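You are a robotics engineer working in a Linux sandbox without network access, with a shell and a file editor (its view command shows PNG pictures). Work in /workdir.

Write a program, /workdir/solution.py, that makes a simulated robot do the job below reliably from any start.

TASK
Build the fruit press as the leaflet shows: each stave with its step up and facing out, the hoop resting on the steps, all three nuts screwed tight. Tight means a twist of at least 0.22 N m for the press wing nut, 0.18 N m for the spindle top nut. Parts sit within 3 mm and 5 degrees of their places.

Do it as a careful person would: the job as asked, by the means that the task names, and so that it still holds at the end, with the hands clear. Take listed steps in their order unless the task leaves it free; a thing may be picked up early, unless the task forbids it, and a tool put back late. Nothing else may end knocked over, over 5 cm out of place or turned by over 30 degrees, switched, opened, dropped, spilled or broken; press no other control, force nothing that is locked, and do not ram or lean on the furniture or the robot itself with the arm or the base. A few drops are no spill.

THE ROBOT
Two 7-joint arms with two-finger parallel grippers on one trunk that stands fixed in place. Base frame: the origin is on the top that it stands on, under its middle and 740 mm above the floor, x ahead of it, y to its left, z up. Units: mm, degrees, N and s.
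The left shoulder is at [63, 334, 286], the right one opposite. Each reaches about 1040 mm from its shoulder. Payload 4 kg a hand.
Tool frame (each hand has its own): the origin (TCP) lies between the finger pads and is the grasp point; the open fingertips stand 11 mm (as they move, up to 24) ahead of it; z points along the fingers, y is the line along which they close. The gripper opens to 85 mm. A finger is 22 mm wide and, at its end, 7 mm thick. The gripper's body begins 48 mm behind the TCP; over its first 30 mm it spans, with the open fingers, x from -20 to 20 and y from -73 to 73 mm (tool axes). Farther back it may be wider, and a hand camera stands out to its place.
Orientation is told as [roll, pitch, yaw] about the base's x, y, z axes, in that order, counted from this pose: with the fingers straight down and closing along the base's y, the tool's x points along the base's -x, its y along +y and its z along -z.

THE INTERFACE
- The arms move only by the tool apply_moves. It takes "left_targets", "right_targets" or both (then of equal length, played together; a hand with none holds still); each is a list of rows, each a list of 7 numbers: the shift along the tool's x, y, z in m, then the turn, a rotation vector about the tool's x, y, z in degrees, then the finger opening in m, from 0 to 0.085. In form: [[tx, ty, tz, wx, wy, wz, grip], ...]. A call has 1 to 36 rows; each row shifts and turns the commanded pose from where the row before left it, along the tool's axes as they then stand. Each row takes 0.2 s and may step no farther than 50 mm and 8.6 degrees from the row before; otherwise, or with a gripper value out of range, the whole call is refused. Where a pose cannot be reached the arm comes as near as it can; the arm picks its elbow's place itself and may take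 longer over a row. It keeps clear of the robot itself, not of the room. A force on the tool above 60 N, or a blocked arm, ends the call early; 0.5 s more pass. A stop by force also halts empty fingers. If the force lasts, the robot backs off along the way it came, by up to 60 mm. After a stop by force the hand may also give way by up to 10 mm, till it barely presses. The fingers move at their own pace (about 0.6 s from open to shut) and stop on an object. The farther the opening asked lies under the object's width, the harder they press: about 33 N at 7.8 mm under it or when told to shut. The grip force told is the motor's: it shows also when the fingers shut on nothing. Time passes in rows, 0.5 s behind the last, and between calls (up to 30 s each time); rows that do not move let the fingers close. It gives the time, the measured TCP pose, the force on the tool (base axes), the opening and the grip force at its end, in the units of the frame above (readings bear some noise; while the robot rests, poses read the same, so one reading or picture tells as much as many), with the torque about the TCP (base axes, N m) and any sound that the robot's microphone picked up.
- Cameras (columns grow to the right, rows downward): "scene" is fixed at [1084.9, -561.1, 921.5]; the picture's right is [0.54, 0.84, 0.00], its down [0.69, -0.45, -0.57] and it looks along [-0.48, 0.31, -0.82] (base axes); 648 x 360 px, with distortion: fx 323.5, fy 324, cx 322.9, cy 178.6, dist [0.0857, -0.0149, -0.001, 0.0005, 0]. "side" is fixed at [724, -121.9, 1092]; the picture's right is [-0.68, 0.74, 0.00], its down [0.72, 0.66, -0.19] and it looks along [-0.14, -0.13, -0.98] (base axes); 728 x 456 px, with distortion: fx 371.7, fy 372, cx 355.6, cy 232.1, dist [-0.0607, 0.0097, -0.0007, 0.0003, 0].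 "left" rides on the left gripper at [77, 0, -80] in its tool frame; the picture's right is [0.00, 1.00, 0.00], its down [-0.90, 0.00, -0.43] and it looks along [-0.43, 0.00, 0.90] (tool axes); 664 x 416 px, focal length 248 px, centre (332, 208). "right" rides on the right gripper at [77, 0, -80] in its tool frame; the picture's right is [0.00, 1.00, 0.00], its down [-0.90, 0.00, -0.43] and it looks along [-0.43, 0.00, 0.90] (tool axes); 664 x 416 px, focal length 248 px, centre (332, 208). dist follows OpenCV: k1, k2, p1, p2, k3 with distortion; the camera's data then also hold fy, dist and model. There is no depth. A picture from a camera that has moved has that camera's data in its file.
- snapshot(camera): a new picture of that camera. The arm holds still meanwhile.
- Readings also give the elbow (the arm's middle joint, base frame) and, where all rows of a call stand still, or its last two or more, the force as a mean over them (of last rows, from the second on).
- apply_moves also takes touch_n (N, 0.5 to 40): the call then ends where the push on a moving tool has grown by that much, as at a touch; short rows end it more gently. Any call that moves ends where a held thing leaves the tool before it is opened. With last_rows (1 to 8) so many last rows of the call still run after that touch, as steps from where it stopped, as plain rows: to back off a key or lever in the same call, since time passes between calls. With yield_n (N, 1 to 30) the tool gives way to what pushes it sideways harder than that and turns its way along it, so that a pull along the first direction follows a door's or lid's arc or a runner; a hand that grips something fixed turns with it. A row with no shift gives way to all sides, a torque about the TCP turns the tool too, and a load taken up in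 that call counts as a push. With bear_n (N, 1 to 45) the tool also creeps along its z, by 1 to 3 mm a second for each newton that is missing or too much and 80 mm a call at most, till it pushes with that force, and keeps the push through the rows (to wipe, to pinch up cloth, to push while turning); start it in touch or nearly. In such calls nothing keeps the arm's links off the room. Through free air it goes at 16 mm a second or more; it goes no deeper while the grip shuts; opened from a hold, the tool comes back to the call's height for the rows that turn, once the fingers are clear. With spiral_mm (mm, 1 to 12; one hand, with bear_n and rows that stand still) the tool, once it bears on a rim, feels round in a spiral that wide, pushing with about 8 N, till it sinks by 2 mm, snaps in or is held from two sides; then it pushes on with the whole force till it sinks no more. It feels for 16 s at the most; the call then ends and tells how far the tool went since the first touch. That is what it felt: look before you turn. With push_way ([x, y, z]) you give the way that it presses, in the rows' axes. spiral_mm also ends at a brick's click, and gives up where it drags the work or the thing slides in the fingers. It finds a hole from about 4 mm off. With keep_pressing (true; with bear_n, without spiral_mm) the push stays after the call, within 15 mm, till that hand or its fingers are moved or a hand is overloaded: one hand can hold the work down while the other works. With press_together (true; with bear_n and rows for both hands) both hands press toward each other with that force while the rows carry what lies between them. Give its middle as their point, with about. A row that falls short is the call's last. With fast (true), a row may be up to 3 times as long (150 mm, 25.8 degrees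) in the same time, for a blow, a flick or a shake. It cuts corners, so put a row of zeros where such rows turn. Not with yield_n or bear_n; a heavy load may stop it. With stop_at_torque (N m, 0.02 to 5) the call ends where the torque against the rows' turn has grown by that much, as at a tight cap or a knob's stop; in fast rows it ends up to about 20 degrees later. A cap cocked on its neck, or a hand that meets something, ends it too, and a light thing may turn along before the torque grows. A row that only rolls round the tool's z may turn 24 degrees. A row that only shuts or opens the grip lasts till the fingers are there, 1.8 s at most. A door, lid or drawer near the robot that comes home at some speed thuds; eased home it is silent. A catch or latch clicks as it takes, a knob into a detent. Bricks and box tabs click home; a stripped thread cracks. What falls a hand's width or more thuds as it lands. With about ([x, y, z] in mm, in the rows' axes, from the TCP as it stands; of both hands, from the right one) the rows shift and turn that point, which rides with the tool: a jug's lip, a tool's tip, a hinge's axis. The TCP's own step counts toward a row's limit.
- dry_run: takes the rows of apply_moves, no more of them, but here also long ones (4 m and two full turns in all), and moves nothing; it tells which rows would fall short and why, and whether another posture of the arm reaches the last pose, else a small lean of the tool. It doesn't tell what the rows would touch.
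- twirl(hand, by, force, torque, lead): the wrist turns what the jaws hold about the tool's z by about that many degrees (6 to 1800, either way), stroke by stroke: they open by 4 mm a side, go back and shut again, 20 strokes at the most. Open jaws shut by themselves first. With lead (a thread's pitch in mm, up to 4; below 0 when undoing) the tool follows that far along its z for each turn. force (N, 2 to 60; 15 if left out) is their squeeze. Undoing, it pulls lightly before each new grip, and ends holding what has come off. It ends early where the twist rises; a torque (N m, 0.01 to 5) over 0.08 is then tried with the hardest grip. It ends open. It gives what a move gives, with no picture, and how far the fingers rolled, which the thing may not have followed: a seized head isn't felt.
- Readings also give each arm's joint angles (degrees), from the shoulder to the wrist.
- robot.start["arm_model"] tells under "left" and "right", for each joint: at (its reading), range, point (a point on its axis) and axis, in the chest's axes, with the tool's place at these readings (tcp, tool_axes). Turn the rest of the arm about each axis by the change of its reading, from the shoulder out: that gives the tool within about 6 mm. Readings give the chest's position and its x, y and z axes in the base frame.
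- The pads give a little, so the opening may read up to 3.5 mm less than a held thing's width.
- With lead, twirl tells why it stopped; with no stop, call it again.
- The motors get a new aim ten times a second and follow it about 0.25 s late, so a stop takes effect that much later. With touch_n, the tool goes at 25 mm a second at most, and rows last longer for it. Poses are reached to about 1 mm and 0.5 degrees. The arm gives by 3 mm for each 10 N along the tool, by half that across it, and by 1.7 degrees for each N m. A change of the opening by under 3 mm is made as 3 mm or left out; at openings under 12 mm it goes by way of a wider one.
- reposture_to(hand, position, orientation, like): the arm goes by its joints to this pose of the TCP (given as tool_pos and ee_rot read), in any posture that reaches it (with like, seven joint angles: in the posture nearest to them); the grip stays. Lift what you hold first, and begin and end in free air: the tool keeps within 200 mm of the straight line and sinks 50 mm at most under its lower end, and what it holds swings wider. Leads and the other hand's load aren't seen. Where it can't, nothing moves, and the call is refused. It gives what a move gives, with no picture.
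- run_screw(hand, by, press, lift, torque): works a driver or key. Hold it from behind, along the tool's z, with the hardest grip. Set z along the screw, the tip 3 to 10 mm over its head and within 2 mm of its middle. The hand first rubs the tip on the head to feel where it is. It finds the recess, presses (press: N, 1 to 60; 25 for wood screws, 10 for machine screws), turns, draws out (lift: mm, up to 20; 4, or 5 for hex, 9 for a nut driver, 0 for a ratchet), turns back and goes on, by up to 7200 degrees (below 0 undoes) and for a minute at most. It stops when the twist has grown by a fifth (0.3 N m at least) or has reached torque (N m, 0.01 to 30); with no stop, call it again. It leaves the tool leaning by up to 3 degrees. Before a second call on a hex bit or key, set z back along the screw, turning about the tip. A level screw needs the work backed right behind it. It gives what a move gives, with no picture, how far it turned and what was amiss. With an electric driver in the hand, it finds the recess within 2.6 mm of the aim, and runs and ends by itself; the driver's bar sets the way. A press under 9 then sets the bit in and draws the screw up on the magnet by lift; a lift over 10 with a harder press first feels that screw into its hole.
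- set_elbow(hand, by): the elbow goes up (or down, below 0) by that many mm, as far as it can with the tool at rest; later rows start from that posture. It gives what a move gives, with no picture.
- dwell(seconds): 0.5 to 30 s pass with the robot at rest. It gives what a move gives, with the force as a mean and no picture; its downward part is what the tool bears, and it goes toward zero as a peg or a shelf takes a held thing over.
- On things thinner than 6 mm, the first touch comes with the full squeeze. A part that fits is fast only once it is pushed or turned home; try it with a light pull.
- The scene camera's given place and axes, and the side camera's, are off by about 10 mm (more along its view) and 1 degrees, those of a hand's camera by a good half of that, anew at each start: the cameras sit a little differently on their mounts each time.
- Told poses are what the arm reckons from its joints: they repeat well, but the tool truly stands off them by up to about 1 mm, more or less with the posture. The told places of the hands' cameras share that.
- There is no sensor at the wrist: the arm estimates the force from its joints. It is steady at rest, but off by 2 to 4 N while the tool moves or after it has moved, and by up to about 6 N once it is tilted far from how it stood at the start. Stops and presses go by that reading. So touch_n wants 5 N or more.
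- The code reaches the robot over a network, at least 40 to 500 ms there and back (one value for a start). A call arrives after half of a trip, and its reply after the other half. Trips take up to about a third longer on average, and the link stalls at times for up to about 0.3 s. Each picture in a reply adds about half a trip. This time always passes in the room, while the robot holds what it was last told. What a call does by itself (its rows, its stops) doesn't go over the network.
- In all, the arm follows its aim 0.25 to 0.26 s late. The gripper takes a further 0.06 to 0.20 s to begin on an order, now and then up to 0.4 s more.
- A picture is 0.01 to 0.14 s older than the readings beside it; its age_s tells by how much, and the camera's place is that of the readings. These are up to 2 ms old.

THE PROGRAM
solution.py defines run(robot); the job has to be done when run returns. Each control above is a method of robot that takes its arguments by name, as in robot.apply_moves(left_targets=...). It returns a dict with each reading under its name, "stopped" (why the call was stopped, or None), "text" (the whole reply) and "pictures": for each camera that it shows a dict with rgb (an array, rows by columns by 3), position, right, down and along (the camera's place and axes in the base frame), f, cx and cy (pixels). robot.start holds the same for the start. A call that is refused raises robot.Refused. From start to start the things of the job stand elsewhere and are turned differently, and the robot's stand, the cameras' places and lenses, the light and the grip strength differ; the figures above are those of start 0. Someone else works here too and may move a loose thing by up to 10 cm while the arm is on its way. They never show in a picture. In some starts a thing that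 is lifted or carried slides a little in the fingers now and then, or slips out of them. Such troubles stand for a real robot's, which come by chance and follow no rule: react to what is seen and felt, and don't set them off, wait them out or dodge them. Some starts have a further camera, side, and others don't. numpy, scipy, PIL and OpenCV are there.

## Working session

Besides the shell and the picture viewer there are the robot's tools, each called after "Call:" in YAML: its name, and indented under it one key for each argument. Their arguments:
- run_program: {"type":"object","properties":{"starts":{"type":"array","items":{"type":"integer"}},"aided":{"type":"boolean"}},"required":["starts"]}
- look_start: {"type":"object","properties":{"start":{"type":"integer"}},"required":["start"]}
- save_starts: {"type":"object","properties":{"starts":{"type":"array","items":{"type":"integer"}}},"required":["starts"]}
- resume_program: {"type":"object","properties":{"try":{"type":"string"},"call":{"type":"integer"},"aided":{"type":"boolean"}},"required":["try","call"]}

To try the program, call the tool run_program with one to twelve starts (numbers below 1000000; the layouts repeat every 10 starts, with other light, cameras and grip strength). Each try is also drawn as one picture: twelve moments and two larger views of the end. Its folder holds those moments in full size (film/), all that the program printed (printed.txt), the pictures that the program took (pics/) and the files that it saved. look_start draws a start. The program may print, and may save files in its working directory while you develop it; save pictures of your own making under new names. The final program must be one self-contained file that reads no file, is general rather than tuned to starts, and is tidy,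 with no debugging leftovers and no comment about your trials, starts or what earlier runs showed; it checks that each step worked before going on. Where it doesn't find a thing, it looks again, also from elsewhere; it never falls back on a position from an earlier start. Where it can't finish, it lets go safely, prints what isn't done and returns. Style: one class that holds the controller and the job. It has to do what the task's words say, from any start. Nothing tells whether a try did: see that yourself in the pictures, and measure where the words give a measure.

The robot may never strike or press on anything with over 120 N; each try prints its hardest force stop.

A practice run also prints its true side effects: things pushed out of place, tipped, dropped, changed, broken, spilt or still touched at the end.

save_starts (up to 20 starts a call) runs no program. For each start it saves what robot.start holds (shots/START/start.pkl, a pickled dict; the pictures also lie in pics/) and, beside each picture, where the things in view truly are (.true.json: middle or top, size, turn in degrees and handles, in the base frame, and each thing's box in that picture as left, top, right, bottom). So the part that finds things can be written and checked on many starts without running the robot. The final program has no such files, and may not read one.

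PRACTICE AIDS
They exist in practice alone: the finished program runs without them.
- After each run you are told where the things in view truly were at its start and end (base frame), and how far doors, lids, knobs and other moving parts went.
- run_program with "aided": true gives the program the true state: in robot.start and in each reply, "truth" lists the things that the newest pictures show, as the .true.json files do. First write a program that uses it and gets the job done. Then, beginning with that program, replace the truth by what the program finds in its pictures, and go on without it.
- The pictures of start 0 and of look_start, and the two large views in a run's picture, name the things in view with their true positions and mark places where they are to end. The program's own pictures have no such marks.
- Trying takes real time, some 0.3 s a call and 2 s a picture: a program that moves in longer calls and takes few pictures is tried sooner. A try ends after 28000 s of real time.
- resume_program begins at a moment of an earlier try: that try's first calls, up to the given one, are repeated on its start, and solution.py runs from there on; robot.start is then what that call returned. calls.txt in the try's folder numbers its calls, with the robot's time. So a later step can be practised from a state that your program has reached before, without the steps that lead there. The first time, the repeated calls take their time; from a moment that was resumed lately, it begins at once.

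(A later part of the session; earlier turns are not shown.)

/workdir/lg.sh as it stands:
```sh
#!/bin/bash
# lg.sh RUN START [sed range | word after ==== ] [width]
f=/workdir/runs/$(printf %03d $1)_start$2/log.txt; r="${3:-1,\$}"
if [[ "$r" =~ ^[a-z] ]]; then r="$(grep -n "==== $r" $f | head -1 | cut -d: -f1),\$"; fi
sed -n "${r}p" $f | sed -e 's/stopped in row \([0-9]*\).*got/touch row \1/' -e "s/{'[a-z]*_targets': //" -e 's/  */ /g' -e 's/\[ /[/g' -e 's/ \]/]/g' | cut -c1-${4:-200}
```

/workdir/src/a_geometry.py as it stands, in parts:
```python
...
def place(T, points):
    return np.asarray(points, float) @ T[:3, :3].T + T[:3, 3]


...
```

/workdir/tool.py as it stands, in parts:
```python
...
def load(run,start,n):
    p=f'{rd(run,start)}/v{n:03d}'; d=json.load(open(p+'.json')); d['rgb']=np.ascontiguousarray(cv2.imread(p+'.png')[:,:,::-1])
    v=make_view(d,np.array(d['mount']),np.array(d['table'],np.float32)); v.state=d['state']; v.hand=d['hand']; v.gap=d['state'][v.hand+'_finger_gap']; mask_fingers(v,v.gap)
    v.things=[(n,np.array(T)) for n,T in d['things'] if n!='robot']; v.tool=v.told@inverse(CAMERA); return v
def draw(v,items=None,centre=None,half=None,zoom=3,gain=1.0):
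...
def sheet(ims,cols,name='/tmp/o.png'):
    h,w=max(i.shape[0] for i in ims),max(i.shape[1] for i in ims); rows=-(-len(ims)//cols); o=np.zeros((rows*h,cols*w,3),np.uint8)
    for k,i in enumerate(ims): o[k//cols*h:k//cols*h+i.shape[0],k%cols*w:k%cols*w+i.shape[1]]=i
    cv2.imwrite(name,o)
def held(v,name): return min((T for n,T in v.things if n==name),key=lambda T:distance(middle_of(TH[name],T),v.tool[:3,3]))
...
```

```bash
cd /workdir; a=$(grep -n "==== stave: call 230" runs/020_start35/log.txt | cut -d: -f1); ./lg.sh 20 35 "$a,$((a+105))" 130 | grep -v "snap\|>>\|peek\|travel.set" | sed 's/Tz.*gap/gap/' | cut -c1-125
```

```text
==== stave: call 230, t457.0, real 565 s, cpu 91 s, 199 MB
PLAN stave right final True score 2.4 w12 grip [0.7, 0.0, 82.4] rpy [0.0, -16.0, 180.0] tilt 16->16 to [549.8, -218.9, 30.0] 
#231 t461.9 r fetch.travel 15 at [219.2 -255.8 145.2] [0.3 -16.2 178.9] F [-0.5 -1.9 1.5] gap 24.1 0.1 J [-6 12 -25 134 0 
 refit rack 0.51 n609 by [-0.1, -0.3, 0.0] [0.0, 0.0, -0.0]
 refit stave 0.73 n99 by [-0.8, 0.2, -0.0] [0.1, 0.2, 0.0]
 facing margin 0.10
#233 t465.1 r fetch.grasp 4 10 at [219.2 -256.3 90.3] [0.3 -16. 178.8] F [-0.2 -1. 2.1] gap 24.1 0.0 J [-2 22 -22 139 4 3
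#234 t466.4 r squeeze.set_fingers 1 at [219.1 -256.3 90.4] [0.3 -15.9 178.8] F [-0.2 -1.1 2.] gap 11.9 31.3 J [-2 22 -22 
#235 t467.5 r advance.fetch 2 at [218.8 -256.3 120.4] [0. -16.1 178.8] F [-0.5 -1.7 0.3] gap 11.9 31.0 J [-4 16 -24 136 1 
 check_hold stave 0.75 n67 by [-0.8, -0.1, -0.1] [0.1, 0.6, 0.1]
#237 t471.1 r fit_in.travel 13 at [552.2 -218.4 222.4] [0.1 -15.2 179.9] F [-0.4 -1.5 0.8] gap 11.9 31.1 J [2 43 -20 62 9 
 check_hold stave 0.68 n67 by [0.4, -0.1, -0.0] [0.1, -0.2, -0.2]
 refit base 0.54 n933 by [0.5, -0.1, 0.0] [0.0, 0.0, 0.1]
 align stave 0.81 n299 by [0.2, 0.1, 0.0] [0.0, 0.0, -0.0]
#239 t473.5 r advance.fit_in 6 at [553.4 -219.2 137.3] [0.2 -15.4 -179.6] F [-0.4 -1.3 1.4] gap 11.9 31.0 J [1 48 -20 70 1
 check_hold stave 0.68 n67 by [-0.4, 0.7, -0.2] [0.1, 0.7, 0.0]
 refit base 0.45 n710 by [-0.2, 0.1, 0.0] [0.0, 0.0, -0.4]
 align stave 0.67 n260 by [0.3, 0.0, 0.0] [0.0, 0.0, 0.1]
#241 t474.9 r lower.lower 1 at [553.4 -219.1 133.9] [0.5 -14.9 179.8] F [0.2 -1.3 1.9] gap 11.9 30.9 J [1 48 -20 70 11 78
#242 t476.4 r lower.lower 2 12 at [552.9 -218.7 128.7] [0.5 -15.1 179.8] F [-1.4 -1.3 2.2] gap 11.9 30.7 J [2 48 -19 70 11
#243 t477.3 r lower.lower 1 at [553.4 -219. 131.8] [0.3 -14.5 179.8] F [-1.1 -0.1 0.7] gap 11.9 30.9 J [1 48 -19 71 11 77 -
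#244 t478.9 r lower.lower 2 12 at [553.8 -217.6 129.1] [0.3 -14.6 179.9] F [-1.8 -0.8 1.6] gap 11.9 30.7 J [2 48 -19 71 11
#245 t479.7 r lower.lower 1 at [553.6 -217.7 131.5] [0.4 -14.6 179.9] F [-1.3 -1.2 0.1] gap 11.9 30.7 J [2 48 -19 71 11 77
#246 t481.3 r lower.lower 2 12 at [552.2 -217.8 128.6] [0.4 -14.6 179.9] F [-1. -1.1 0.8] gap 11.9 30.9 J [2 48 -19 71 10 
#247 t482.3 r lower.lower 1 at [552.6 -217.8 131.] [0.3 -14.5 179.9] F [-0.5 -2. 0.5] gap 11.9 30.8 J [2 48 -19 71 10 77 -
#248 t483.9 r lower.lower 2 12 at [552. -219.7 128.7] [0.3 -14.6 179.9] F [-0.9 -1.4 1.] gap 11.9 30.4 J [2 48 -19 71 10 7
#249 t484.7 r lower.lower 1 at [552.3 -220. 130.9] [0.4 -14.5 179.9] F [-0.4 -1.7 0.5] gap 11.9 30.9 J [2 48 -19 71 10 77 -
#250 t486.3 r lower.lower 2 12 at [554. -219.4 128.8] [0.3 -14.6 179.9] F [-1.5 -1.2 0.9] gap 11.9 30.7 J [2 48 -19 71 10 
#251 t487.2 r lower.lower 1 at [554.2 -219.5 130.9] [0.3 -14.5 179.9] F [-0.9 -1.3 -0.4] gap 11.9 31.1 J [2 48 -19 71 10 
#252 t488.7 r lower.lower 2 12 at [553.4 -216.3 128.8] [0.4 -14.6 179.8] F [-0.5 -2.9 0.5] gap 11.9 30.4 J [2 48 -18 71 10
#253 t489.5 r lower.lower 1 at [552.9 -216.6 132.2] [0.3 -14.5 179.9] F [-0.6 -1.5 -0.3] gap 11.9 31.4 J [2 48 -19 71 10 
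#254 t491.2 r lower.lower 2 12 at [551.1 -217.7 112.1] [0.5 -14.7 179.8] F [-1.9 -2.5 4.9] gap 11.9 30.6 J [2 49 -18 72 10
LOWERED stave True calls 14 [-0.5, 0.9, -0.7] [-0.2, -0.1, 0.0]
#255 t492.2 r let_go.set_fingers 1 at [551.7 -216.9 110.9] [0.5 -14.7 179.8] F [-1.1 -1.5 2.5] gap 24.1 0.0 J [2 49 -18 72 
#256 t493.5 r let_go.rise 3 at [551.4 -217.1 166.1] [0.4 -14.7 179.8] F [-1.1 -0.8 -0.2] gap 24.1 0.0 J [2 46 -18 69 9 82 
 refit stave 0.71 n96 by [0.0, 0.6, -0.2] [0.0, 0.0, 0.0]
 off seat stave [0.6 -0.2 0.]
 off seat stave [0.6 -0.2 0.]
==== stave: call 257, t493.5, real 615 s, cpu 93 s, 199 MB
PLAN stave right final True score 1.4 w12 grip [-4.3, 0.0, 81.9] rpy [0.0, -8.0, 0.0] tilt 8->8 to [598.1, -184.4, 30.0] rpy 
#258 t495.9 r fetch.travel 1 at [551.4 -217. 166.] [0.5 -14.7 179.8] F [-1.2 -0.9 -0.1] gap 24.1 0.0 J [2 46 -18 69 9 82 -
#259 t497.7 r fetch.travel 3 at [550.8 -217.1 250.1] [0.4 -14.6 179.8] F [-1. -2. -0.3] gap 24.1 0.0 J [3 42 -18 60 8 94 -
#260 t504.6 r fetch.travel 31 at [371.5 -188.9 145.1] [-0.2 -7.9 -1.] F [0.4 0.1 3.2] gap 24.1 0.1 J [-13 23 -52 125 37 40
 refit rack 0.48 n770 by [-0.5, 0.4, 0.0] [0.0, 0.0, 0.0]
 refit stave 0.69 n84 by [0.0, 0.3, -0.0] [0.1, -0.1, 0.4]
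 facing margin 0.10
#262 t507.9 r fetch.grasp 4 10 at [371.2 -188.1 89.] [0.3 -8.1 -0.7] F [1.1 -1.1 2.7] gap 24.1 0.1 J [-4 29 -41 130 50 30 
#263 t509.1 r squeeze.set_fingers 1 at [371.2 -188.3 89.3] [0.3 -8.2 -0.7] F [1.3 -1.1 3.1] gap 11.9 30.7 J [-4 29 -41 130
#264 t510.2 r advance.fetch 2 at [370.9 -188. 120.2] [0.3 -8.2 -0.7] F [1.1 -1.7 1.4] gap 11.9 30.6 J [-9 25 -48 127 42 35
 check_hold stave 0.73 n46 by [1.7, -0.0, 0.1] [-0.1, -1.1, -0.0]
#266 t518.9 r fit_in.travel 36 at [567.7 -138.1 266.6] [-4.8 -4.2 110.8] F [0.8 -0.4 1.1] gap 11.9 30.9 J [17 30 -2 73 -4 
#267 t520.9 r fit_in.travel 7 at [599.1 -187.5 222.1] [-0.1 -7.2 72.1] F [0.7 0.2 0.6] gap 11.9 30.2 J [15 35 7 74 -11 68 
 check_hold stave 0.66 n61 by [-0.8, -1.0, -0.2] [-0.5, 0.3, 0.1]
 refit base 0.53 n1056 by [-0.2, -0.1, 0.0] [0.0, 0.0, 0.7]
 align stave 0.70 n311 by [-0.1, -0.0, 0.0] [0.0, 0.0, -0.1]
#269 t523.3 r advance.fit_in 6 at [599.4 -186.5 136.6] [0. -7.6 72.6] F [0.8 -0.6 2.6] gap 11.9 31.1 J [14 40 5 82 -12 55 
 check_hold stave 0.78 n61 by [0.0, 0.1, 0.0] [-0.1, -0.0, 0.1]
 refit base 0.48 n775 by [-0.1, 0.1, 0.0] [0.0, 0.0, -0.1]
 align stave 0.59 n260 by [0.0, -0.1, 0.0] [0.0, 0.0, -0.1]
#271 t524.7 r lower.lower 1 at [599. -186.5 131.8] [0. -7.6 72.1] F [1.1 -0.6 1.4] gap 11.9 30.1 J [14 40 5 82 -12 54 -111
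#272 t526.3 r lower.lower 2 12 at [598.5 -185.9 126.1] [0.1 -7.5 72.1] F [-0.5 -1.4 2.1] gap 11.9 30.8 J [14 41 5 83 -12 5
#273 t527.1 r lower.lower 1 at [599.2 -187.1 129.1] [0. -7.6 72.1] F [0.7 -0.1 0.1] gap 11.9 30.8 J [14 40 5 83 -12 54 -11
#274 t528.6 r lower.lower 2 12 at [599.1 -185.6 127.1] [0. -7.5 72.1] F [0.5 -1.3 2.3] gap 11.9 31.0 J [14 40 5 83 -12 54 
#275 t529.5 r lower.lower 1 at [600.2 -186.4 129.2] [0. -7.6 72.1] F [0.5 -0.8 1.1] gap 11.9 31.0 J [14 40 5 82 -12 54 -11
#276 t531.0 r lower.lower 2 12 at [601.3 -184.9 128.4] [0. -7.6 72.1] F [0.6 -1.5 1.4] gap 11.9 30.9 J [14 41 5 82 -12 54 
#277 t531.8 r lower.lower 1 at [600.7 -185.4 130.8] [0. -7.6 72.1] F [0.7 0. 0.8] gap 11.9 30.4 J [14 40 5 82 -12 55 -111]
#278 t533.3 r lower.lower 2 12 at [599.2 -185.5 126.7] [0. -7.5 72.1] F [0.2 -0.1 1.5] gap 11.9 30.8 J [14 40 6 83 -13 54 
#279 t534.2 r lower.lower 1 at [599.3 -185.3 129.4] [0. -7.6 72.1] F [1.1 0.1 0.5] gap 11.9 30.3 J [14 40 6 82 -13 54 -111]
#280 t535.9 r lower.lower 2 12 at [600.2 -187.2 128.1] [-0.1 -7.9 72.1] F [-0.2 0.1 1.8] gap 11.9 30.9 J [14 40 5 83 -13 5
#281 t536.7 r lower.lower 1 at [598.9 -186.6 130.7] [-0.1 -7.9 72.1] F [0.2 0.1 1.7] gap 11.9 30.8 J [14 40 6 83 -13 54 -1
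#282 t538.2 r lower.lower 2 12 at [601. -186.9 128.3] [-0.2 -7.9 72.1] F [-0.2 -0.5 1.6] gap 11.9 31.1 J [14 40 6 83 -13 5
#283 t539.0 r lower.lower 1 at [600.5 -186.9 130.2] [-0.1 -7.9 72.1] F [0. -0.2 0.3] gap 11.9 31.2 J [14 40 6 82 -13 54 -1
#284 t540.5 r lower.lower 2 12 at [600.3 -183.1 128.2] [-0.1 -7.5 72.2] F [0.8 -1.5 1.9] gap 11.9 31.0 J [15 41 6 82 -13 5
#285 t541.4 r lower.lower 1 at [600. -183.3 130.3] [-0.1 -7.5 72.1] F [0.7 -1.7 0.9] gap 11.9 30.2 J [15 40 6 82 -13 55 -1
#286 t543.0 r lower.lower 2 12 at [598.5 -185.6 125.7] [0. -7.2 72.1] F [0.8 -2. 2.4] gap 11.9 31.4 J [15 41 6 83 -13 54 -
#287 t543.8 r lower.lower 1 at [597.9 -183.5 128.8] [-0.1 -7.5 72.2] F [1.8 -1.1 0.2] gap 11.9 31.0 J [15 40 6 83 -13 54 -
#288 t545.4 r lower.lower 2 12 at [597.3 -186.4 111.2] [-0.1 -7.5 72.1] F [0.9 -0.5 5.6] gap 11.9 30.7 J [15 42 6 84 -13 5
LOWERED stave True calls 18 [-0.0, 0.5, -0.2] [-0.2, -0.0, 0.0]
#289 t546.5 r let_go.set_fingers 1 at [596.7 -186.4 109.4] [0. -7.5 72.1] F [1.4 -0.1 2.1] gap 24.1 0.1 J [15 42 6 84 -14 5
#290 t547.7 r let_go.rise 3 at [597. -185.8 165.2] [-0.1 -7.5 72.1] F [0.9 -0.8 0.9] gap 24.1 0.2 J [15 38 7 80 -13 59 -11
 refit stave 0.69 n96 by [-0.3, 0.1, -0.3] [0.1, 0.0, 0.0]
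 off seat stave [0.3 -0.3 0.1]
```

```bash
cd /workdir; export OMP_NUM_THREADS=1; cat > /tmp/a.py <<'E'
from tool import *
ims=[]
for st,n in ((35,59),(35,64),(31,78),(35,49)):
    v=load(20,st,n); T=held(v,'stave'); R=[T for k,T in v.things if k=='ring'][0]; B=[T for k,T in v.things if k=='base'][0]
    ims.append(draw(v,[(TH['stave'].shape,T),(TH['ring'].shape,R)],place(T,(0,0,-5)),(40,45),6,1.5))
    ims.append(draw(v,[],place(T,(0,0,-5)),(40,45),6,1.5))
sheet(ims[::2]+ims[1::2],4)
E
python /tmp/a.py
```

```text
(no output)
```

View /tmp/o.png

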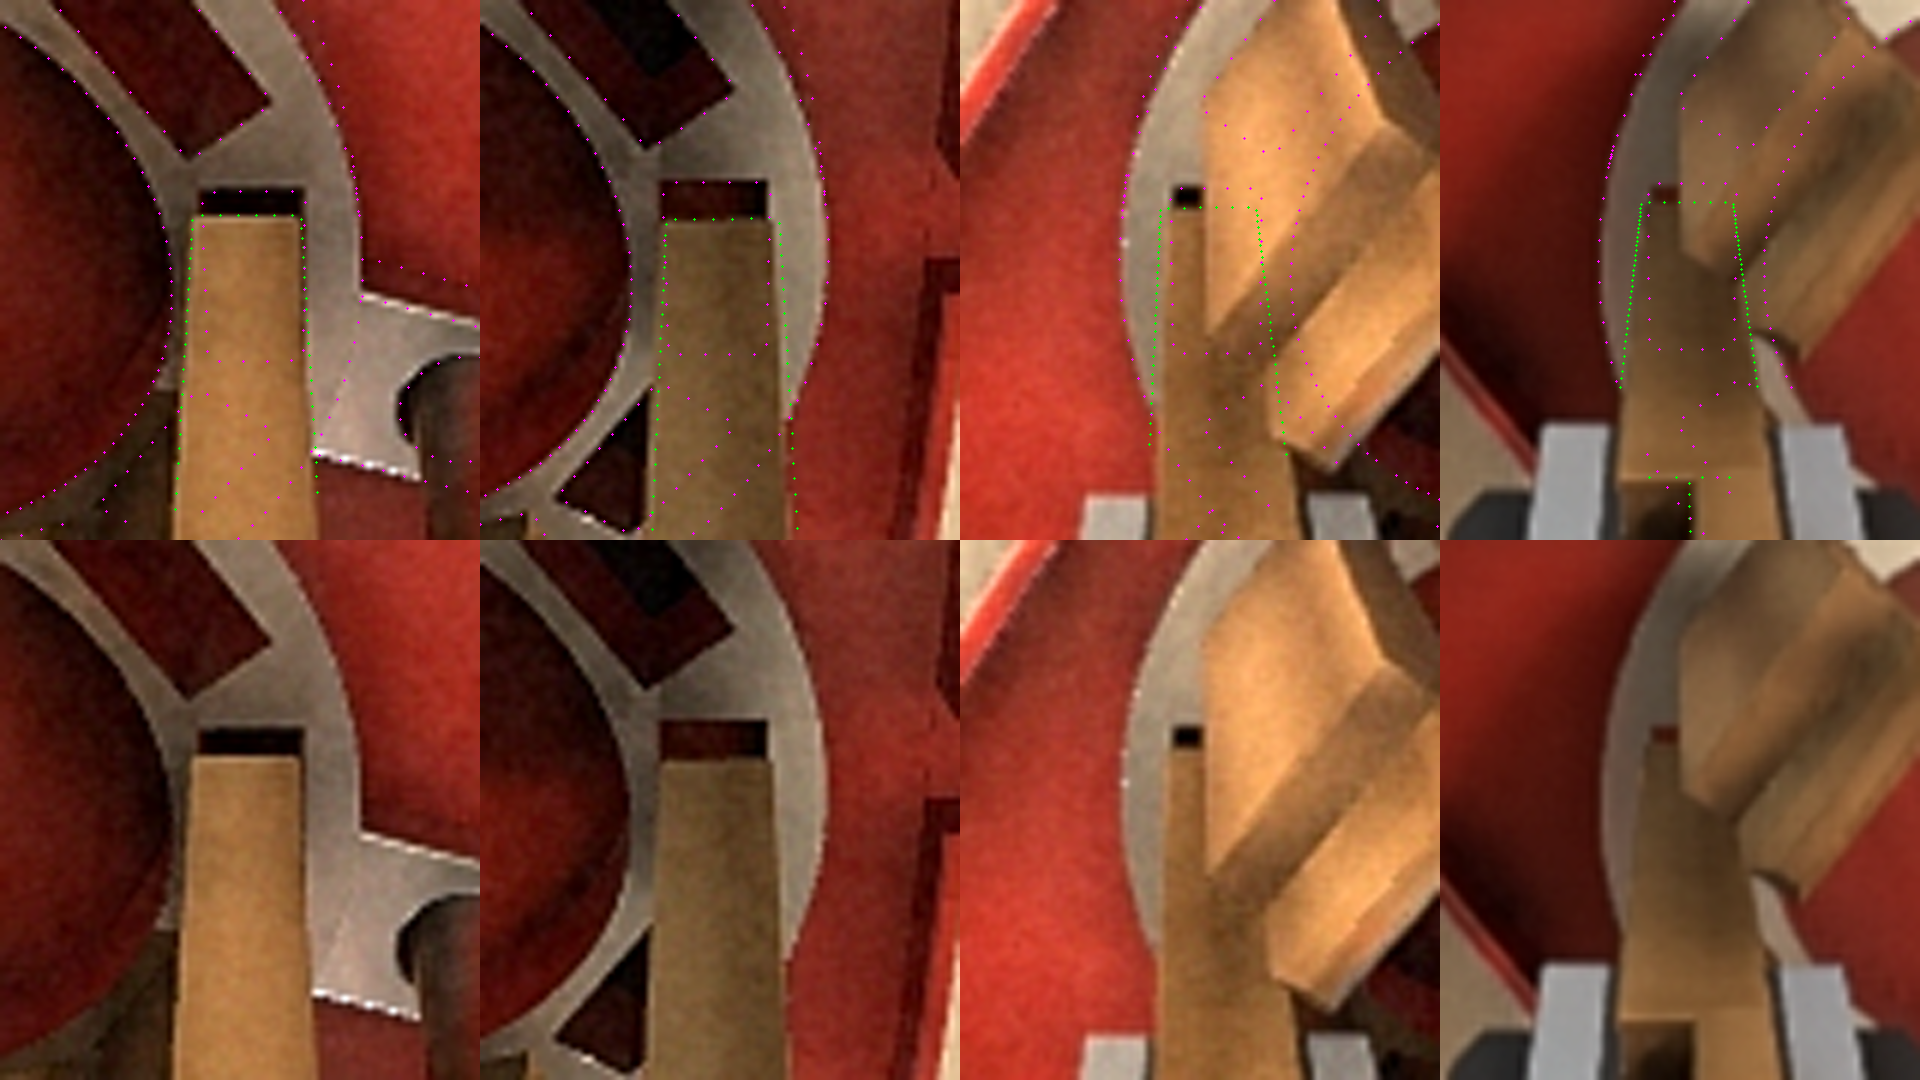

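```bash
cd /workdir; ls; wc -l src/*.py harness.py tool.py fake.py; cat mk.sh
```

```text
__pycache__
ba.py
base.py
dev.py
exp
fake.py
harness.py
harness_old.py
kin.py
lg.sh
mk.sh
mounts19.pkl
mounts_pads.pkl
mounts_true.pkl
nuts0.pkl
pics
runs
shots
solution.py
src
src_old1
src_old2
start0
sum22.py
t1.py
t10.py
t11.py
t12.py
t13.py
t14.py
t15.py
t16.py
t17.py
t18.py
t19.py
t2.py
t20.py
t21.py
t22.py
t23.py
t24.py
t3.py
t4.py
t5.py
t6.py
t7.py
t8.py
t9.py
tool.py
util.py
v
worlds
   331 src/a_geometry.py
   101 src/b_parts.py
   266 src/c_vision.py
   211 src/d_arm.py
   162 src/d_grips.py
   807 src/e_control.py
     4 src/z_run.py
    88 harness.py
    45 tool.py
    58 fake.py
  2073 total
#!/bin/bash
# mk.sh        -> final solution.py ; mk.sh dev [experiment.py] -> with logging harness
cd /workdir
if [ -n "$1" ]; then cat src/[a-y]_*.py harness.py $2 > solution.py; else cat src/*.py > solution.py; fi
python -c "import ast;ast.parse(open('/workdir/solution.py').read())"
```

```bash
cd /workdir; cat src/a_geometry.py src/b_parts.py
```

```text
"""Builds the fruit press: ring, staves, hoop, plunger, beam, wing nuts, turning bar, top nut.

Units are mm, degrees and N. Poses are 4 x 4 matrices in the robot's base frame.
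"""
from itertools import product
from types import SimpleNamespace as Record

import cv2
import numpy as np
from scipy import ndimage
from scipy.optimize import linear_sum_assignment
from scipy.spatial import ConvexHull
from scipy.spatial.transform import Rotation

X, Y, Z = np.eye(3)


# ---------------------------------------------------------------- poses

def unit(v):
    v = np.asarray(v, float)
    return v / np.maximum(np.linalg.norm(v, axis=-1, keepdims=True), 1e-12)


def shift(x=0.0, y=0.0, z=0.0):
    T = np.eye(4)
    T[:3, 3] = x, y, z
    return T


def turn(axis, angle=1.0):
    """Turn by the rotation vector axis * angle."""
    T = np.eye(4)
    T[:3, :3] = cv2.Rodrigues(np.radians(np.asarray(axis, float) * angle))[0]
    return T


def frame(origin, z, x):
    """Pose at origin with this z axis, and its x axis as near to x as can be."""
    T = shift(*origin)
    z = unit(z)
    y = unit(np.cross(z, x))
    T[:3, :3] = np.stack([np.cross(y, z), y, z], axis=1)
    return T


def inverse(T):
    return np.linalg.inv(T)


def place(T, points):
    return np.asarray(points, float) @ T[:3, :3].T + T[:3, 3]


def place_balls(poses, balls):
    """The balls (rows of centre and radius) as they lie at each of these poses."""
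    centres = balls[:, :3] @ poses[:, :3, :3].transpose(0, 2, 1) + poses[:, None, :3, 3]
    return np.dstack([centres, np.broadcast_to(balls[:, 3], centres.shape[:2])])


def about(point, T):
    """The turn T, made about a point."""
    return shift(*point) @ T @ shift(*-np.asarray(point, float))


def rotation_vector(R):
    return Rotation.from_matrix(R[:3, :3]).as_rotvec(degrees=True)


def heading(angle):
    return np.array([np.cos(np.radians(angle)), np.sin(np.radians(angle)), 0.0])


def bearing(v):
    return float(np.degrees(np.arctan2(v[1], v[0])))


def angle_between(a, b):
    return float(np.degrees(np.arccos(np.clip(unit(a) @ unit(b), -1, 1))))


def distance(a, b):
    return float(np.linalg.norm(np.asarray(a, float) - b))


def swing(a, b):
    """The rotation vector that takes direction a to b."""
    return unit(np.cross(a, b)) * angle_between(a, b)


def lifted(T, height):
    return shift(z=height) @ T


def blend(A, B, stride=40.0, angle=8.0, long_way=False):
    """Poses after A up to B: z leans over the short way, while the pose rolls about it."""
    lean = swing(A[:3, 2], B[:3, 2])
    roll = bearing((turn(lean) @ A)[:3, :3].T @ B[:3, 0])
    if long_way:
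        roll -= np.copysign(360, roll)
    count = int(max(distance(A[:3, 3], B[:3, 3]) / stride, np.hypot(np.linalg.norm(lean), roll) / angle)) + 1
    shares = np.arange(1, count + 1)[:, None] / count
    leans, rolls = (Rotation.from_rotvec(shares * v, degrees=True).as_matrix() for v in (lean, roll * Z))
    poses = np.tile(np.eye(4), (count, 1, 1))
    poses[:, :3, :3] = leans @ A[:3, :3] @ rolls
    poses[:, :3, 3] = A[:3, 3] + shares * (B[:3, 3] - A[:3, 3])
    return poses


def through(start, poses, **steps):
    """The way from start through these poses, in small steps."""
    return np.concatenate([blend(A, B, **steps) for A, B in zip([start, *poses], poses)])


def apart(A, B):
    """Distance and angle between two poses."""
    return distance(A[:3, 3], B[:3, 3]), float(np.linalg.norm(rotation_vector(inverse(A) @ B)))


def both_ways(*values):
    return sorted({*values, *(-v for v in values)})


def spun(step, end=360):
    return [turn(Z, a) for a in range(0, end, step)]


def attitudes(step, rolls):
    """Turns that point z every way, with each of these rolls about it."""
    return [turn(Z, slew) @ turn(X, lean) @ roll for lean in range(0, 181, step) for roll in rolls
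            for slew in np.linspace(0, 360, max(1, round(360 * np.sin(np.radians(lean)) / step)), endpoint=False)]


def grid(radius, step, heights=(0,)):
    ticks = np.arange(-(radius // step), radius // step + 1) * step
    return np.array([p for p in product(ticks, ticks, heights) if np.hypot(*p[:2]) <= radius], float)


def outside(outline, points):
    """How far the points lie outside the convex hull of the outline's points, seen from above."""
    sides = ConvexHull(outline[:, :2]).equations
    return (points[..., :2] @ sides[:, :2].T + sides[:, 2]).max(axis=-1)


# ---------------------------------------------------------------- shapes
#
# A shape holds what a camera can see of a thing and what a hand can bump into:
#   edges   rows of point, direction and the normals of the two faces that meet there
#   cones   rows of two axis points and two radii, whose outlines depend on the view
#   solids  convex pieces, each an array of corner points

def shape(edges=(), cones=(), solids=()):
    return Record(edges=np.reshape(edges, (-1, 4, 3)), cones=np.reshape(cones, (-1, 8)),
                  solids=[np.asarray(s, float) for s in solids], hulls=None)


def join(*shapes):
    return shape(np.concatenate([s.edges for s in shapes]), np.concatenate([s.cones for s in shapes]),
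                 [solid for s in shapes for solid in s.solids])


def moved(s, T):
    edges = s.edges @ T[:3, :3].T
    edges[:, 0] += T[:3, 3]
    cones = np.c_[place(T, s.cones[:, :3]), place(T, s.cones[:, 3:6]), s.cones[:, 6:]]
    return shape(edges, cones, [place(T, solid) for solid in s.solids])


def bulk(s):
    """The shape without anything to match in a picture."""
    return shape(solids=s.solids)


def cropped(s, centre, radius):
    """The shape with only those edges and outlines that lie near the centre."""
    edges, cones = (np.linalg.norm(points - centre, axis=1) < radius for points in (s.edges[:, 0], s.cones[:, 3:6]))
    return shape(s.edges[edges], s.cones[cones], s.solids)


def corners(s, T=np.eye(4)):
    return place(T, np.concatenate(s.solids))


def grounded(s, T, height=0.0):
    """The pose, raised or lowered till the shape's lowest point is at this height."""
    return lifted(T, height - corners(s, T)[:, 2].min())


def line(a, b, n1, n2, step):
    a, b = np.asarray(a, float), np.asarray(b, float)
    count = max(1, round(distance(a, b) / step))
    return [(a + (b - a) * (i + 0.5) / count, unit(b - a), n1, n2) for i in range(count)]


def rectangle(width, depth, x=0.0, y=0.0):
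    return np.array([(-1, -1), (1, -1), (1, 1), (-1, 1)]) * (width / 2, depth / 2) + (x, y)


def circle(radius, count=24, x=0.0, y=0.0):
    angles = np.linspace(0, 2 * np.pi, count, endpoint=False)
    return np.c_[x + radius * np.cos(angles), y + radius * np.sin(angles)]


def rim(outline, z, face=1, hole=False, step=3.0):
    """Edges round an anticlockwise outline on a face that looks up (1) or down (-1)."""
    edges = []
    for a, b in zip(outline, np.roll(outline, -1, axis=0)):
        side = unit([b[1] - a[1], a[0] - b[0], 0])
        edges += line([*a, z], [*b, z], face * Z, face * Z if hole else side, step)
    return shape(edges)


def tier(outline, z):
    return np.c_[outline, np.full(len(outline), z)]


def polytope(*tiers, step=3.0):
    """The convex hull of these sets of points, with its sharp edges."""
    points = np.vstack(tiers)
    hull, edges = ConvexHull(points), []
    for face, (triangle, neighbours) in enumerate(zip(hull.simplices, hull.neighbors)):
        for far_corner, neighbour in enumerate(neighbours):
            n1, n2 = hull.equations[[face, neighbour], :3]
            if face < neighbour and n1 @ n2 < 0.9:
                edges += line(*points[np.delete(triangle, far_corner)], n1, n2, step)
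    return shape(edges, solids=[points])


def prism(outline, z0, z1, step=3.0):
    return polytope(tier(outline, z0), tier(outline, z1), step=step)


def box(width, depth, z0, z1, x=0.0, y=0.0, step=3.0):
    return prism(rectangle(width, depth, x, y), z0, z1, step)


def rod(r0, r1, z0, z1, ends=(1, -1), step=3.0):
    """A cylinder or cone on the z axis, with rims at the named ends (1 top, -1 foot)."""
    solid = [(*p, z) for r, z in ((r0, z0), (r1, z1)) for p in circle(r, 12 if r0 < 20 else 24)]
    body = shape(cones=[0, 0, z0, 0, 0, z1, r0, r1], solids=[solid])
    rims = [rim(circle(r, max(16, int(6.3 * r / step))), z, face, step=99)
            for r, z, face in ((r1, z1, 1), (r0, z0, -1)) if face in ends]
    return join(body, *rims)


def tube(inner, outer, z0, z1, step=3.0):
    count = int(6.3 * outer / step)
    sector = [(*(r * heading(a)[:2]), z) for r in (inner + 0.4, outer) for a in (-7.5, 7.5) for z in (z0, z1)]
    body = shape(cones=[0, 0, z0, 0, 0, z1, outer, outer],
                 solids=[place(turn(Z, a), sector) for a in range(0, 360, 15)])
    return join(body, *[rim(circle(r, count), z, face, hole=r == inner, step=99)
                        for r in (inner, outer) for z, face in ((z1, 1), (z0, -1))])


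def hulls(s):
    """Face planes, bounding boxes and bounding spheres of a shape's solids."""
    if s.hulls is None:
        faces = [np.unique(ConvexHull(solid).equations.round(4), axis=0) for solid in s.solids]
        most = max(len(f) for f in faces)
        centres = np.array([solid.mean(axis=0) for solid in s.solids])
        lows, highs = (np.array([end(solid, axis=0) for solid in s.solids]) for end in (np.min, np.max))
        s.hulls = Record(
            planes=np.array([np.vstack([f] + [f[:1]] * (most - len(f))) for f in faces]), centres=centres,
            lows=lows, highs=highs, low=lows.min(axis=0), high=highs.max(axis=0),
            radii=np.array([np.linalg.norm(solid - c, axis=1).max() for solid, c in zip(s.solids, centres)]))
    return s.hulls


def hidden(s, T, eye, points):
    """Which points the shape at pose T hides from the eye."""
    h, back = hulls(s), inverse(T)
    eye, points = place(back, eye), place(back, points)
    rays = points - eye
    along = np.clip((h.centres - eye) @ rays.T / (rays ** 2).sum(axis=1), 0, 1)
    gaps = np.linalg.norm(eye + along[..., None] * rays - h.centres[:, None], axis=2)
    solid, ray = np.nonzero(gaps < h.radii[:, None])
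    planes = h.planes[solid]
    start = planes[..., :3] @ eye + planes[..., 3] + 0.3
    slope = np.einsum("nfk,nk->nf", planes[..., :3], rays[ray])
    slope[slope == 0] = 1e-9
    cut = -start / slope
    enter = np.where(slope < 0, cut, 0).max(axis=1, initial=0)
    leave = np.where(slope > 0, cut, 1).min(axis=1, initial=1)
    result = np.zeros(len(points), bool)
    result[ray[enter < leave]] = True
    return result


def gaps_to(s, T, balls, enough):
    """For each set of balls (rows of centre and radius), its distance to the shape at pose T."""
    h = hulls(s)
    result = np.full(len(balls), float(enough))
    centres = place(inverse(T), balls[..., :3])
    outside = np.maximum(h.low - centres, centres - h.high).max(axis=-1)
    which, ball = np.nonzero(outside - balls[..., 3] < enough)
    centres, radii = centres[which, ball], balls[which, ball, 3]
    for planes, low, high in zip(h.planes, h.lows, h.highs):
        rough = np.linalg.norm(np.maximum(np.maximum(low - centres, centres - high), 0), axis=1)
        near = rough - radii < enough
        if near.any():
            depth = (centres[near] @ planes[:, :3].T + planes[:, 3]).max(axis=1)
            np.minimum.at(result, which[near], np.where(depth > 0, np.maximum(depth, rough[near]), depth) - radii[near])
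    return result


def visible_edges(s, T, eye, others=(), most=1500):
    """Points and directions, in the shape's frame, of the edges and outlines that the eye sees."""
    local = place(inverse(T), eye)
    facing = (np.einsum("nfk,nk->nf", s.edges[:, 2:], unit(local - s.edges[:, 0])) > 0.03).any(axis=1)
    points, ways = [s.edges[facing, 0]], [s.edges[facing, 1]]
    for cone in s.cones:
        a, b, ra, rb = cone[:3], cone[3:6], cone[6], cone[7]
        axis, length = unit(b - a), distance(a, b)
        height = (local - a) @ axis
        out = local - a - height * axis
        cos = (ra + (rb - ra) * height / length) / max(np.linalg.norm(out), 1e-6)
        if abs(cos) < 0.97:
            count = max(2, int(length / 2.5))
            for side in (1, -1):
                radial = cos * unit(out) + side * np.sqrt(1 - cos ** 2) * np.cross(axis, unit(out))
                way = b - a + (rb - ra) * radial
                points.append(a + ra * radial + np.outer((np.arange(count) + 0.5) / count, way))
                ways.append(np.tile(unit(way), (count, 1)))
    points, ways = np.concatenate(points), np.concatenate(ways)
    some = np.linspace(0, len(points) - 1, min(most, len(points))).astype(int)
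    points, ways = points[some], ways[some]
    for other, pose in [(s, T), *others]:
        keep = ~hidden(other, pose, eye, place(T, points))
        points, ways = points[keep], ways[keep]
    return points, ways



# ---------------------------------------------------------------- the shapes of the things
#
# Each part's frame has z up as it stands in the finished press, with the origin in its foot.
# The base's x runs from post to post and its spout points along -y.

MAT_TOP, BLOCK_TOP, RAIL_TOP, PAN_FLOOR = 8.0, 18.0, 20.0, 30.0
POST_X, POST_SHOULDER, POST_TOP = 82.0, 170.0, 203.0
RING_HEIGHT, SLOT_RADIUS = 17.0, 50.0
STAVE_HEIGHT, STAVE_STEP = 102.0, 88.0
HOOP_HEIGHT, BAR_HEIGHT = 26.0, 12.0
BEAM_HEIGHT, SQUARE_FOOT, SQUARE_TOP, SPINDLE_TOP = 16.0, 60.5, 71.0, 86.5
THREAD_PITCH = 1.25

# The ring's slots in the order of filling, those away from the spout first. A stave's step looks along its -y.
SLOTS = [turn(Z, angle + 90) @ shift(y=-SLOT_RADIUS) for angle in (18, 90, 162, 54, 126, 198, 270, 342, 234, 306)]
RACK_SLOTS = [shift(x, y, MAT_TOP) for x in range(-104, 105, 52) for y in (-35, 35)]
RACK_REST = shift(0, 107, 53.6)


def base_shape():
    def oval(a, b):
        points = circle(1, 72)
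        return points * (a, b) / (np.abs(points) ** 5).sum(axis=1, keepdims=True) ** 0.2

    outer, inner, top = oval(111.5, 82), oval(106.5, 77), 37.9
    edges = join(prism(outer, 22, top, step=5), rim(inner, top, hole=True, step=5)).edges
    at_spout = (np.abs(edges[:, 0, 0]) < 12) & (edges[:, 0, 1] < 0)
    walls = [[(*p, z) for p in (*outer[[i - 3, i]], *inner[[i - 3, i]]) for z in (0, top)] for i in range(0, 72, 3)]
    floor = [(*p, z) for p in inner[::3] for z in (0, PAN_FLOOR)]
    post = join(rod(7.9, 7.9, PAN_FLOOR, 167, ends=(1,)), rod(3.9, 3.9, 167, 199, ends=()),
                rod(3.9, 2, 199, POST_TOP, ends=()))
    return join(shape(edges[~at_spout], solids=[*walls, floor]), box(20, 22, 24, top - 2, y=-92.5),
                moved(post, shift(POST_X)), moved(post, shift(-POST_X)))


def ring_shape():
    slot = rim(rectangle(24, 12), RING_HEIGHT, hole=True)
    ear = join(box(37.3, 26, 0, 10, x=76.65), rim(circle(8.9, 20, POST_X), 10, hole=True))
    return join(tube(40, 63, 0, RING_HEIGHT), ear, moved(ear, turn(Z, 180)), *[moved(slot, T) for T in SLOTS])


def stave_shape():
    outline = [(0, STAVE_STEP), (6, STAVE_STEP), (6, 98), (3.8, STAVE_HEIGHT), (2.2, STAVE_HEIGHT), (0, 98)]
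    tongue = moved(prism(outline, -12, 12, step=2), frame((0, 0, 0), X, Y))
    return join(bulk(box(21.2, 9.2, 0, 1.4)), box(24, 12, 1.4, STAVE_STEP, step=2), tongue)


def plunger_shape():
    return join(rod(39.4, 39.4, 0, 15.6), rod(12.3, 12.3, 15.6, 89, ends=()), rod(12.35, 12.35, 89, 92))


def beam_shape():
    holes = [rim(circle(4.5, 16, x), BEAM_HEIGHT, hole=True) for x in (POST_X, -POST_X)]
    spindle = join(rod(8.1, 8.1, -42.5, 0, ends=(-1,)), rod(13.2, 13.2, BEAM_HEIGHT, 24.2),
                   rod(8.1, 8.1, 24.2, 55.3, ends=()), rod(9.5, 9.5, 55.3, SQUARE_FOOT, step=2),
                   box(10, 10, SQUARE_FOOT, SQUARE_TOP, step=2), rod(3.1, 3.1, SQUARE_TOP, 82.5, ends=()),
                   rod(3.1, 1.5, 82.5, SPINDLE_TOP, ends=()))
    return join(box(195.5, 28, 0, BEAM_HEIGHT), *holes, spindle)


def bar_shape():
    arm = join(rod(3, 3, 14, 39, ends=()), rod(5.85, 5.85, 39, 62, ends=(-1,)), rod(5.85, 3.35, 62, 65, ends=(1,)))
    holes = [rim(rectangle(11.2, 11.2), z, face, hole=True, step=2) for z, face in ((BAR_HEIGHT, 1), (0, -1))]
    return join(box(27.6, 27.6, 0, BAR_HEIGHT, step=2), *holes,
                *[moved(arm, shift(z=BAR_HEIGHT / 2) @ turn(Y, a)) for a in (90, -90)])


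def bore(height):
    return join(*[rim(circle(3.8, 16), z, face, hole=True) for z, face in ((height, 1), (0, -1))])


def wing_nut_shape():
    outline = [(7.2, 3.3), (12.5, 4), (20.9, 15.3), (19.2, 20.8), (13.6, 21.7), (7.2, 11)]
    wing = moved(prism(outline, -1.85, 1.85, step=1.5), turn(X, 90))
    return join(rod(8.8, 8.8, 0, 11, step=1.5), bore(11), wing, moved(wing, turn(Z, 180)))


def top_nut_shape():
    return join(rod(13.4, 13.4, 4.4, 16.6, step=1.5), rod(8, 8, 0, 4.4, ends=(-1,), step=1.5), bore(16.6))


def rack_shape():
    """The rack's frame lies on the table amid its ten slots."""
    rails = [box(248, 22, MAT_TOP, RAIL_TOP, y=y, step=6) for y in (35, -35)]
    pegs = [moved(rod(3.2, 3.2, MAT_TOP, 17, ends=(1,)), shift(x, -110)) for x in (110, -110)]
    rests = [box(12, 41, MAT_TOP, 58, x=x, y=107, step=6) for x in (58, -58)]
    return join(box(270, 280, 0, MAT_TOP, y=-5, step=6), *rails, *pegs, *rests, box(24, 24, MAT_TOP, BLOCK_TOP, y=-110))


def leaflet_shape():
    """A board that leans back toward +y on a wedge."""
    board = moved(box(442, 3, 0, 306, y=1.5, step=8), turn(X, -30))
    return join(board, shape(solids=[np.vstack([board.solids[0], board.solids[0] * (1, 1, 0)])]))


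def stand_shape(arms):
    """The robot's camera mast and the pedestals of its arms."""
    pedestals = [moved(rod(50, 50, 0, arm.points[1, 2] + 50), shift(*arm.points[0, :2])) for arm in arms]
    return bulk(join(rod(46, 46, 0, 52), rod(32, 32, 52, 210), rod(22, 22, 210, 1100), *pedestals))
```

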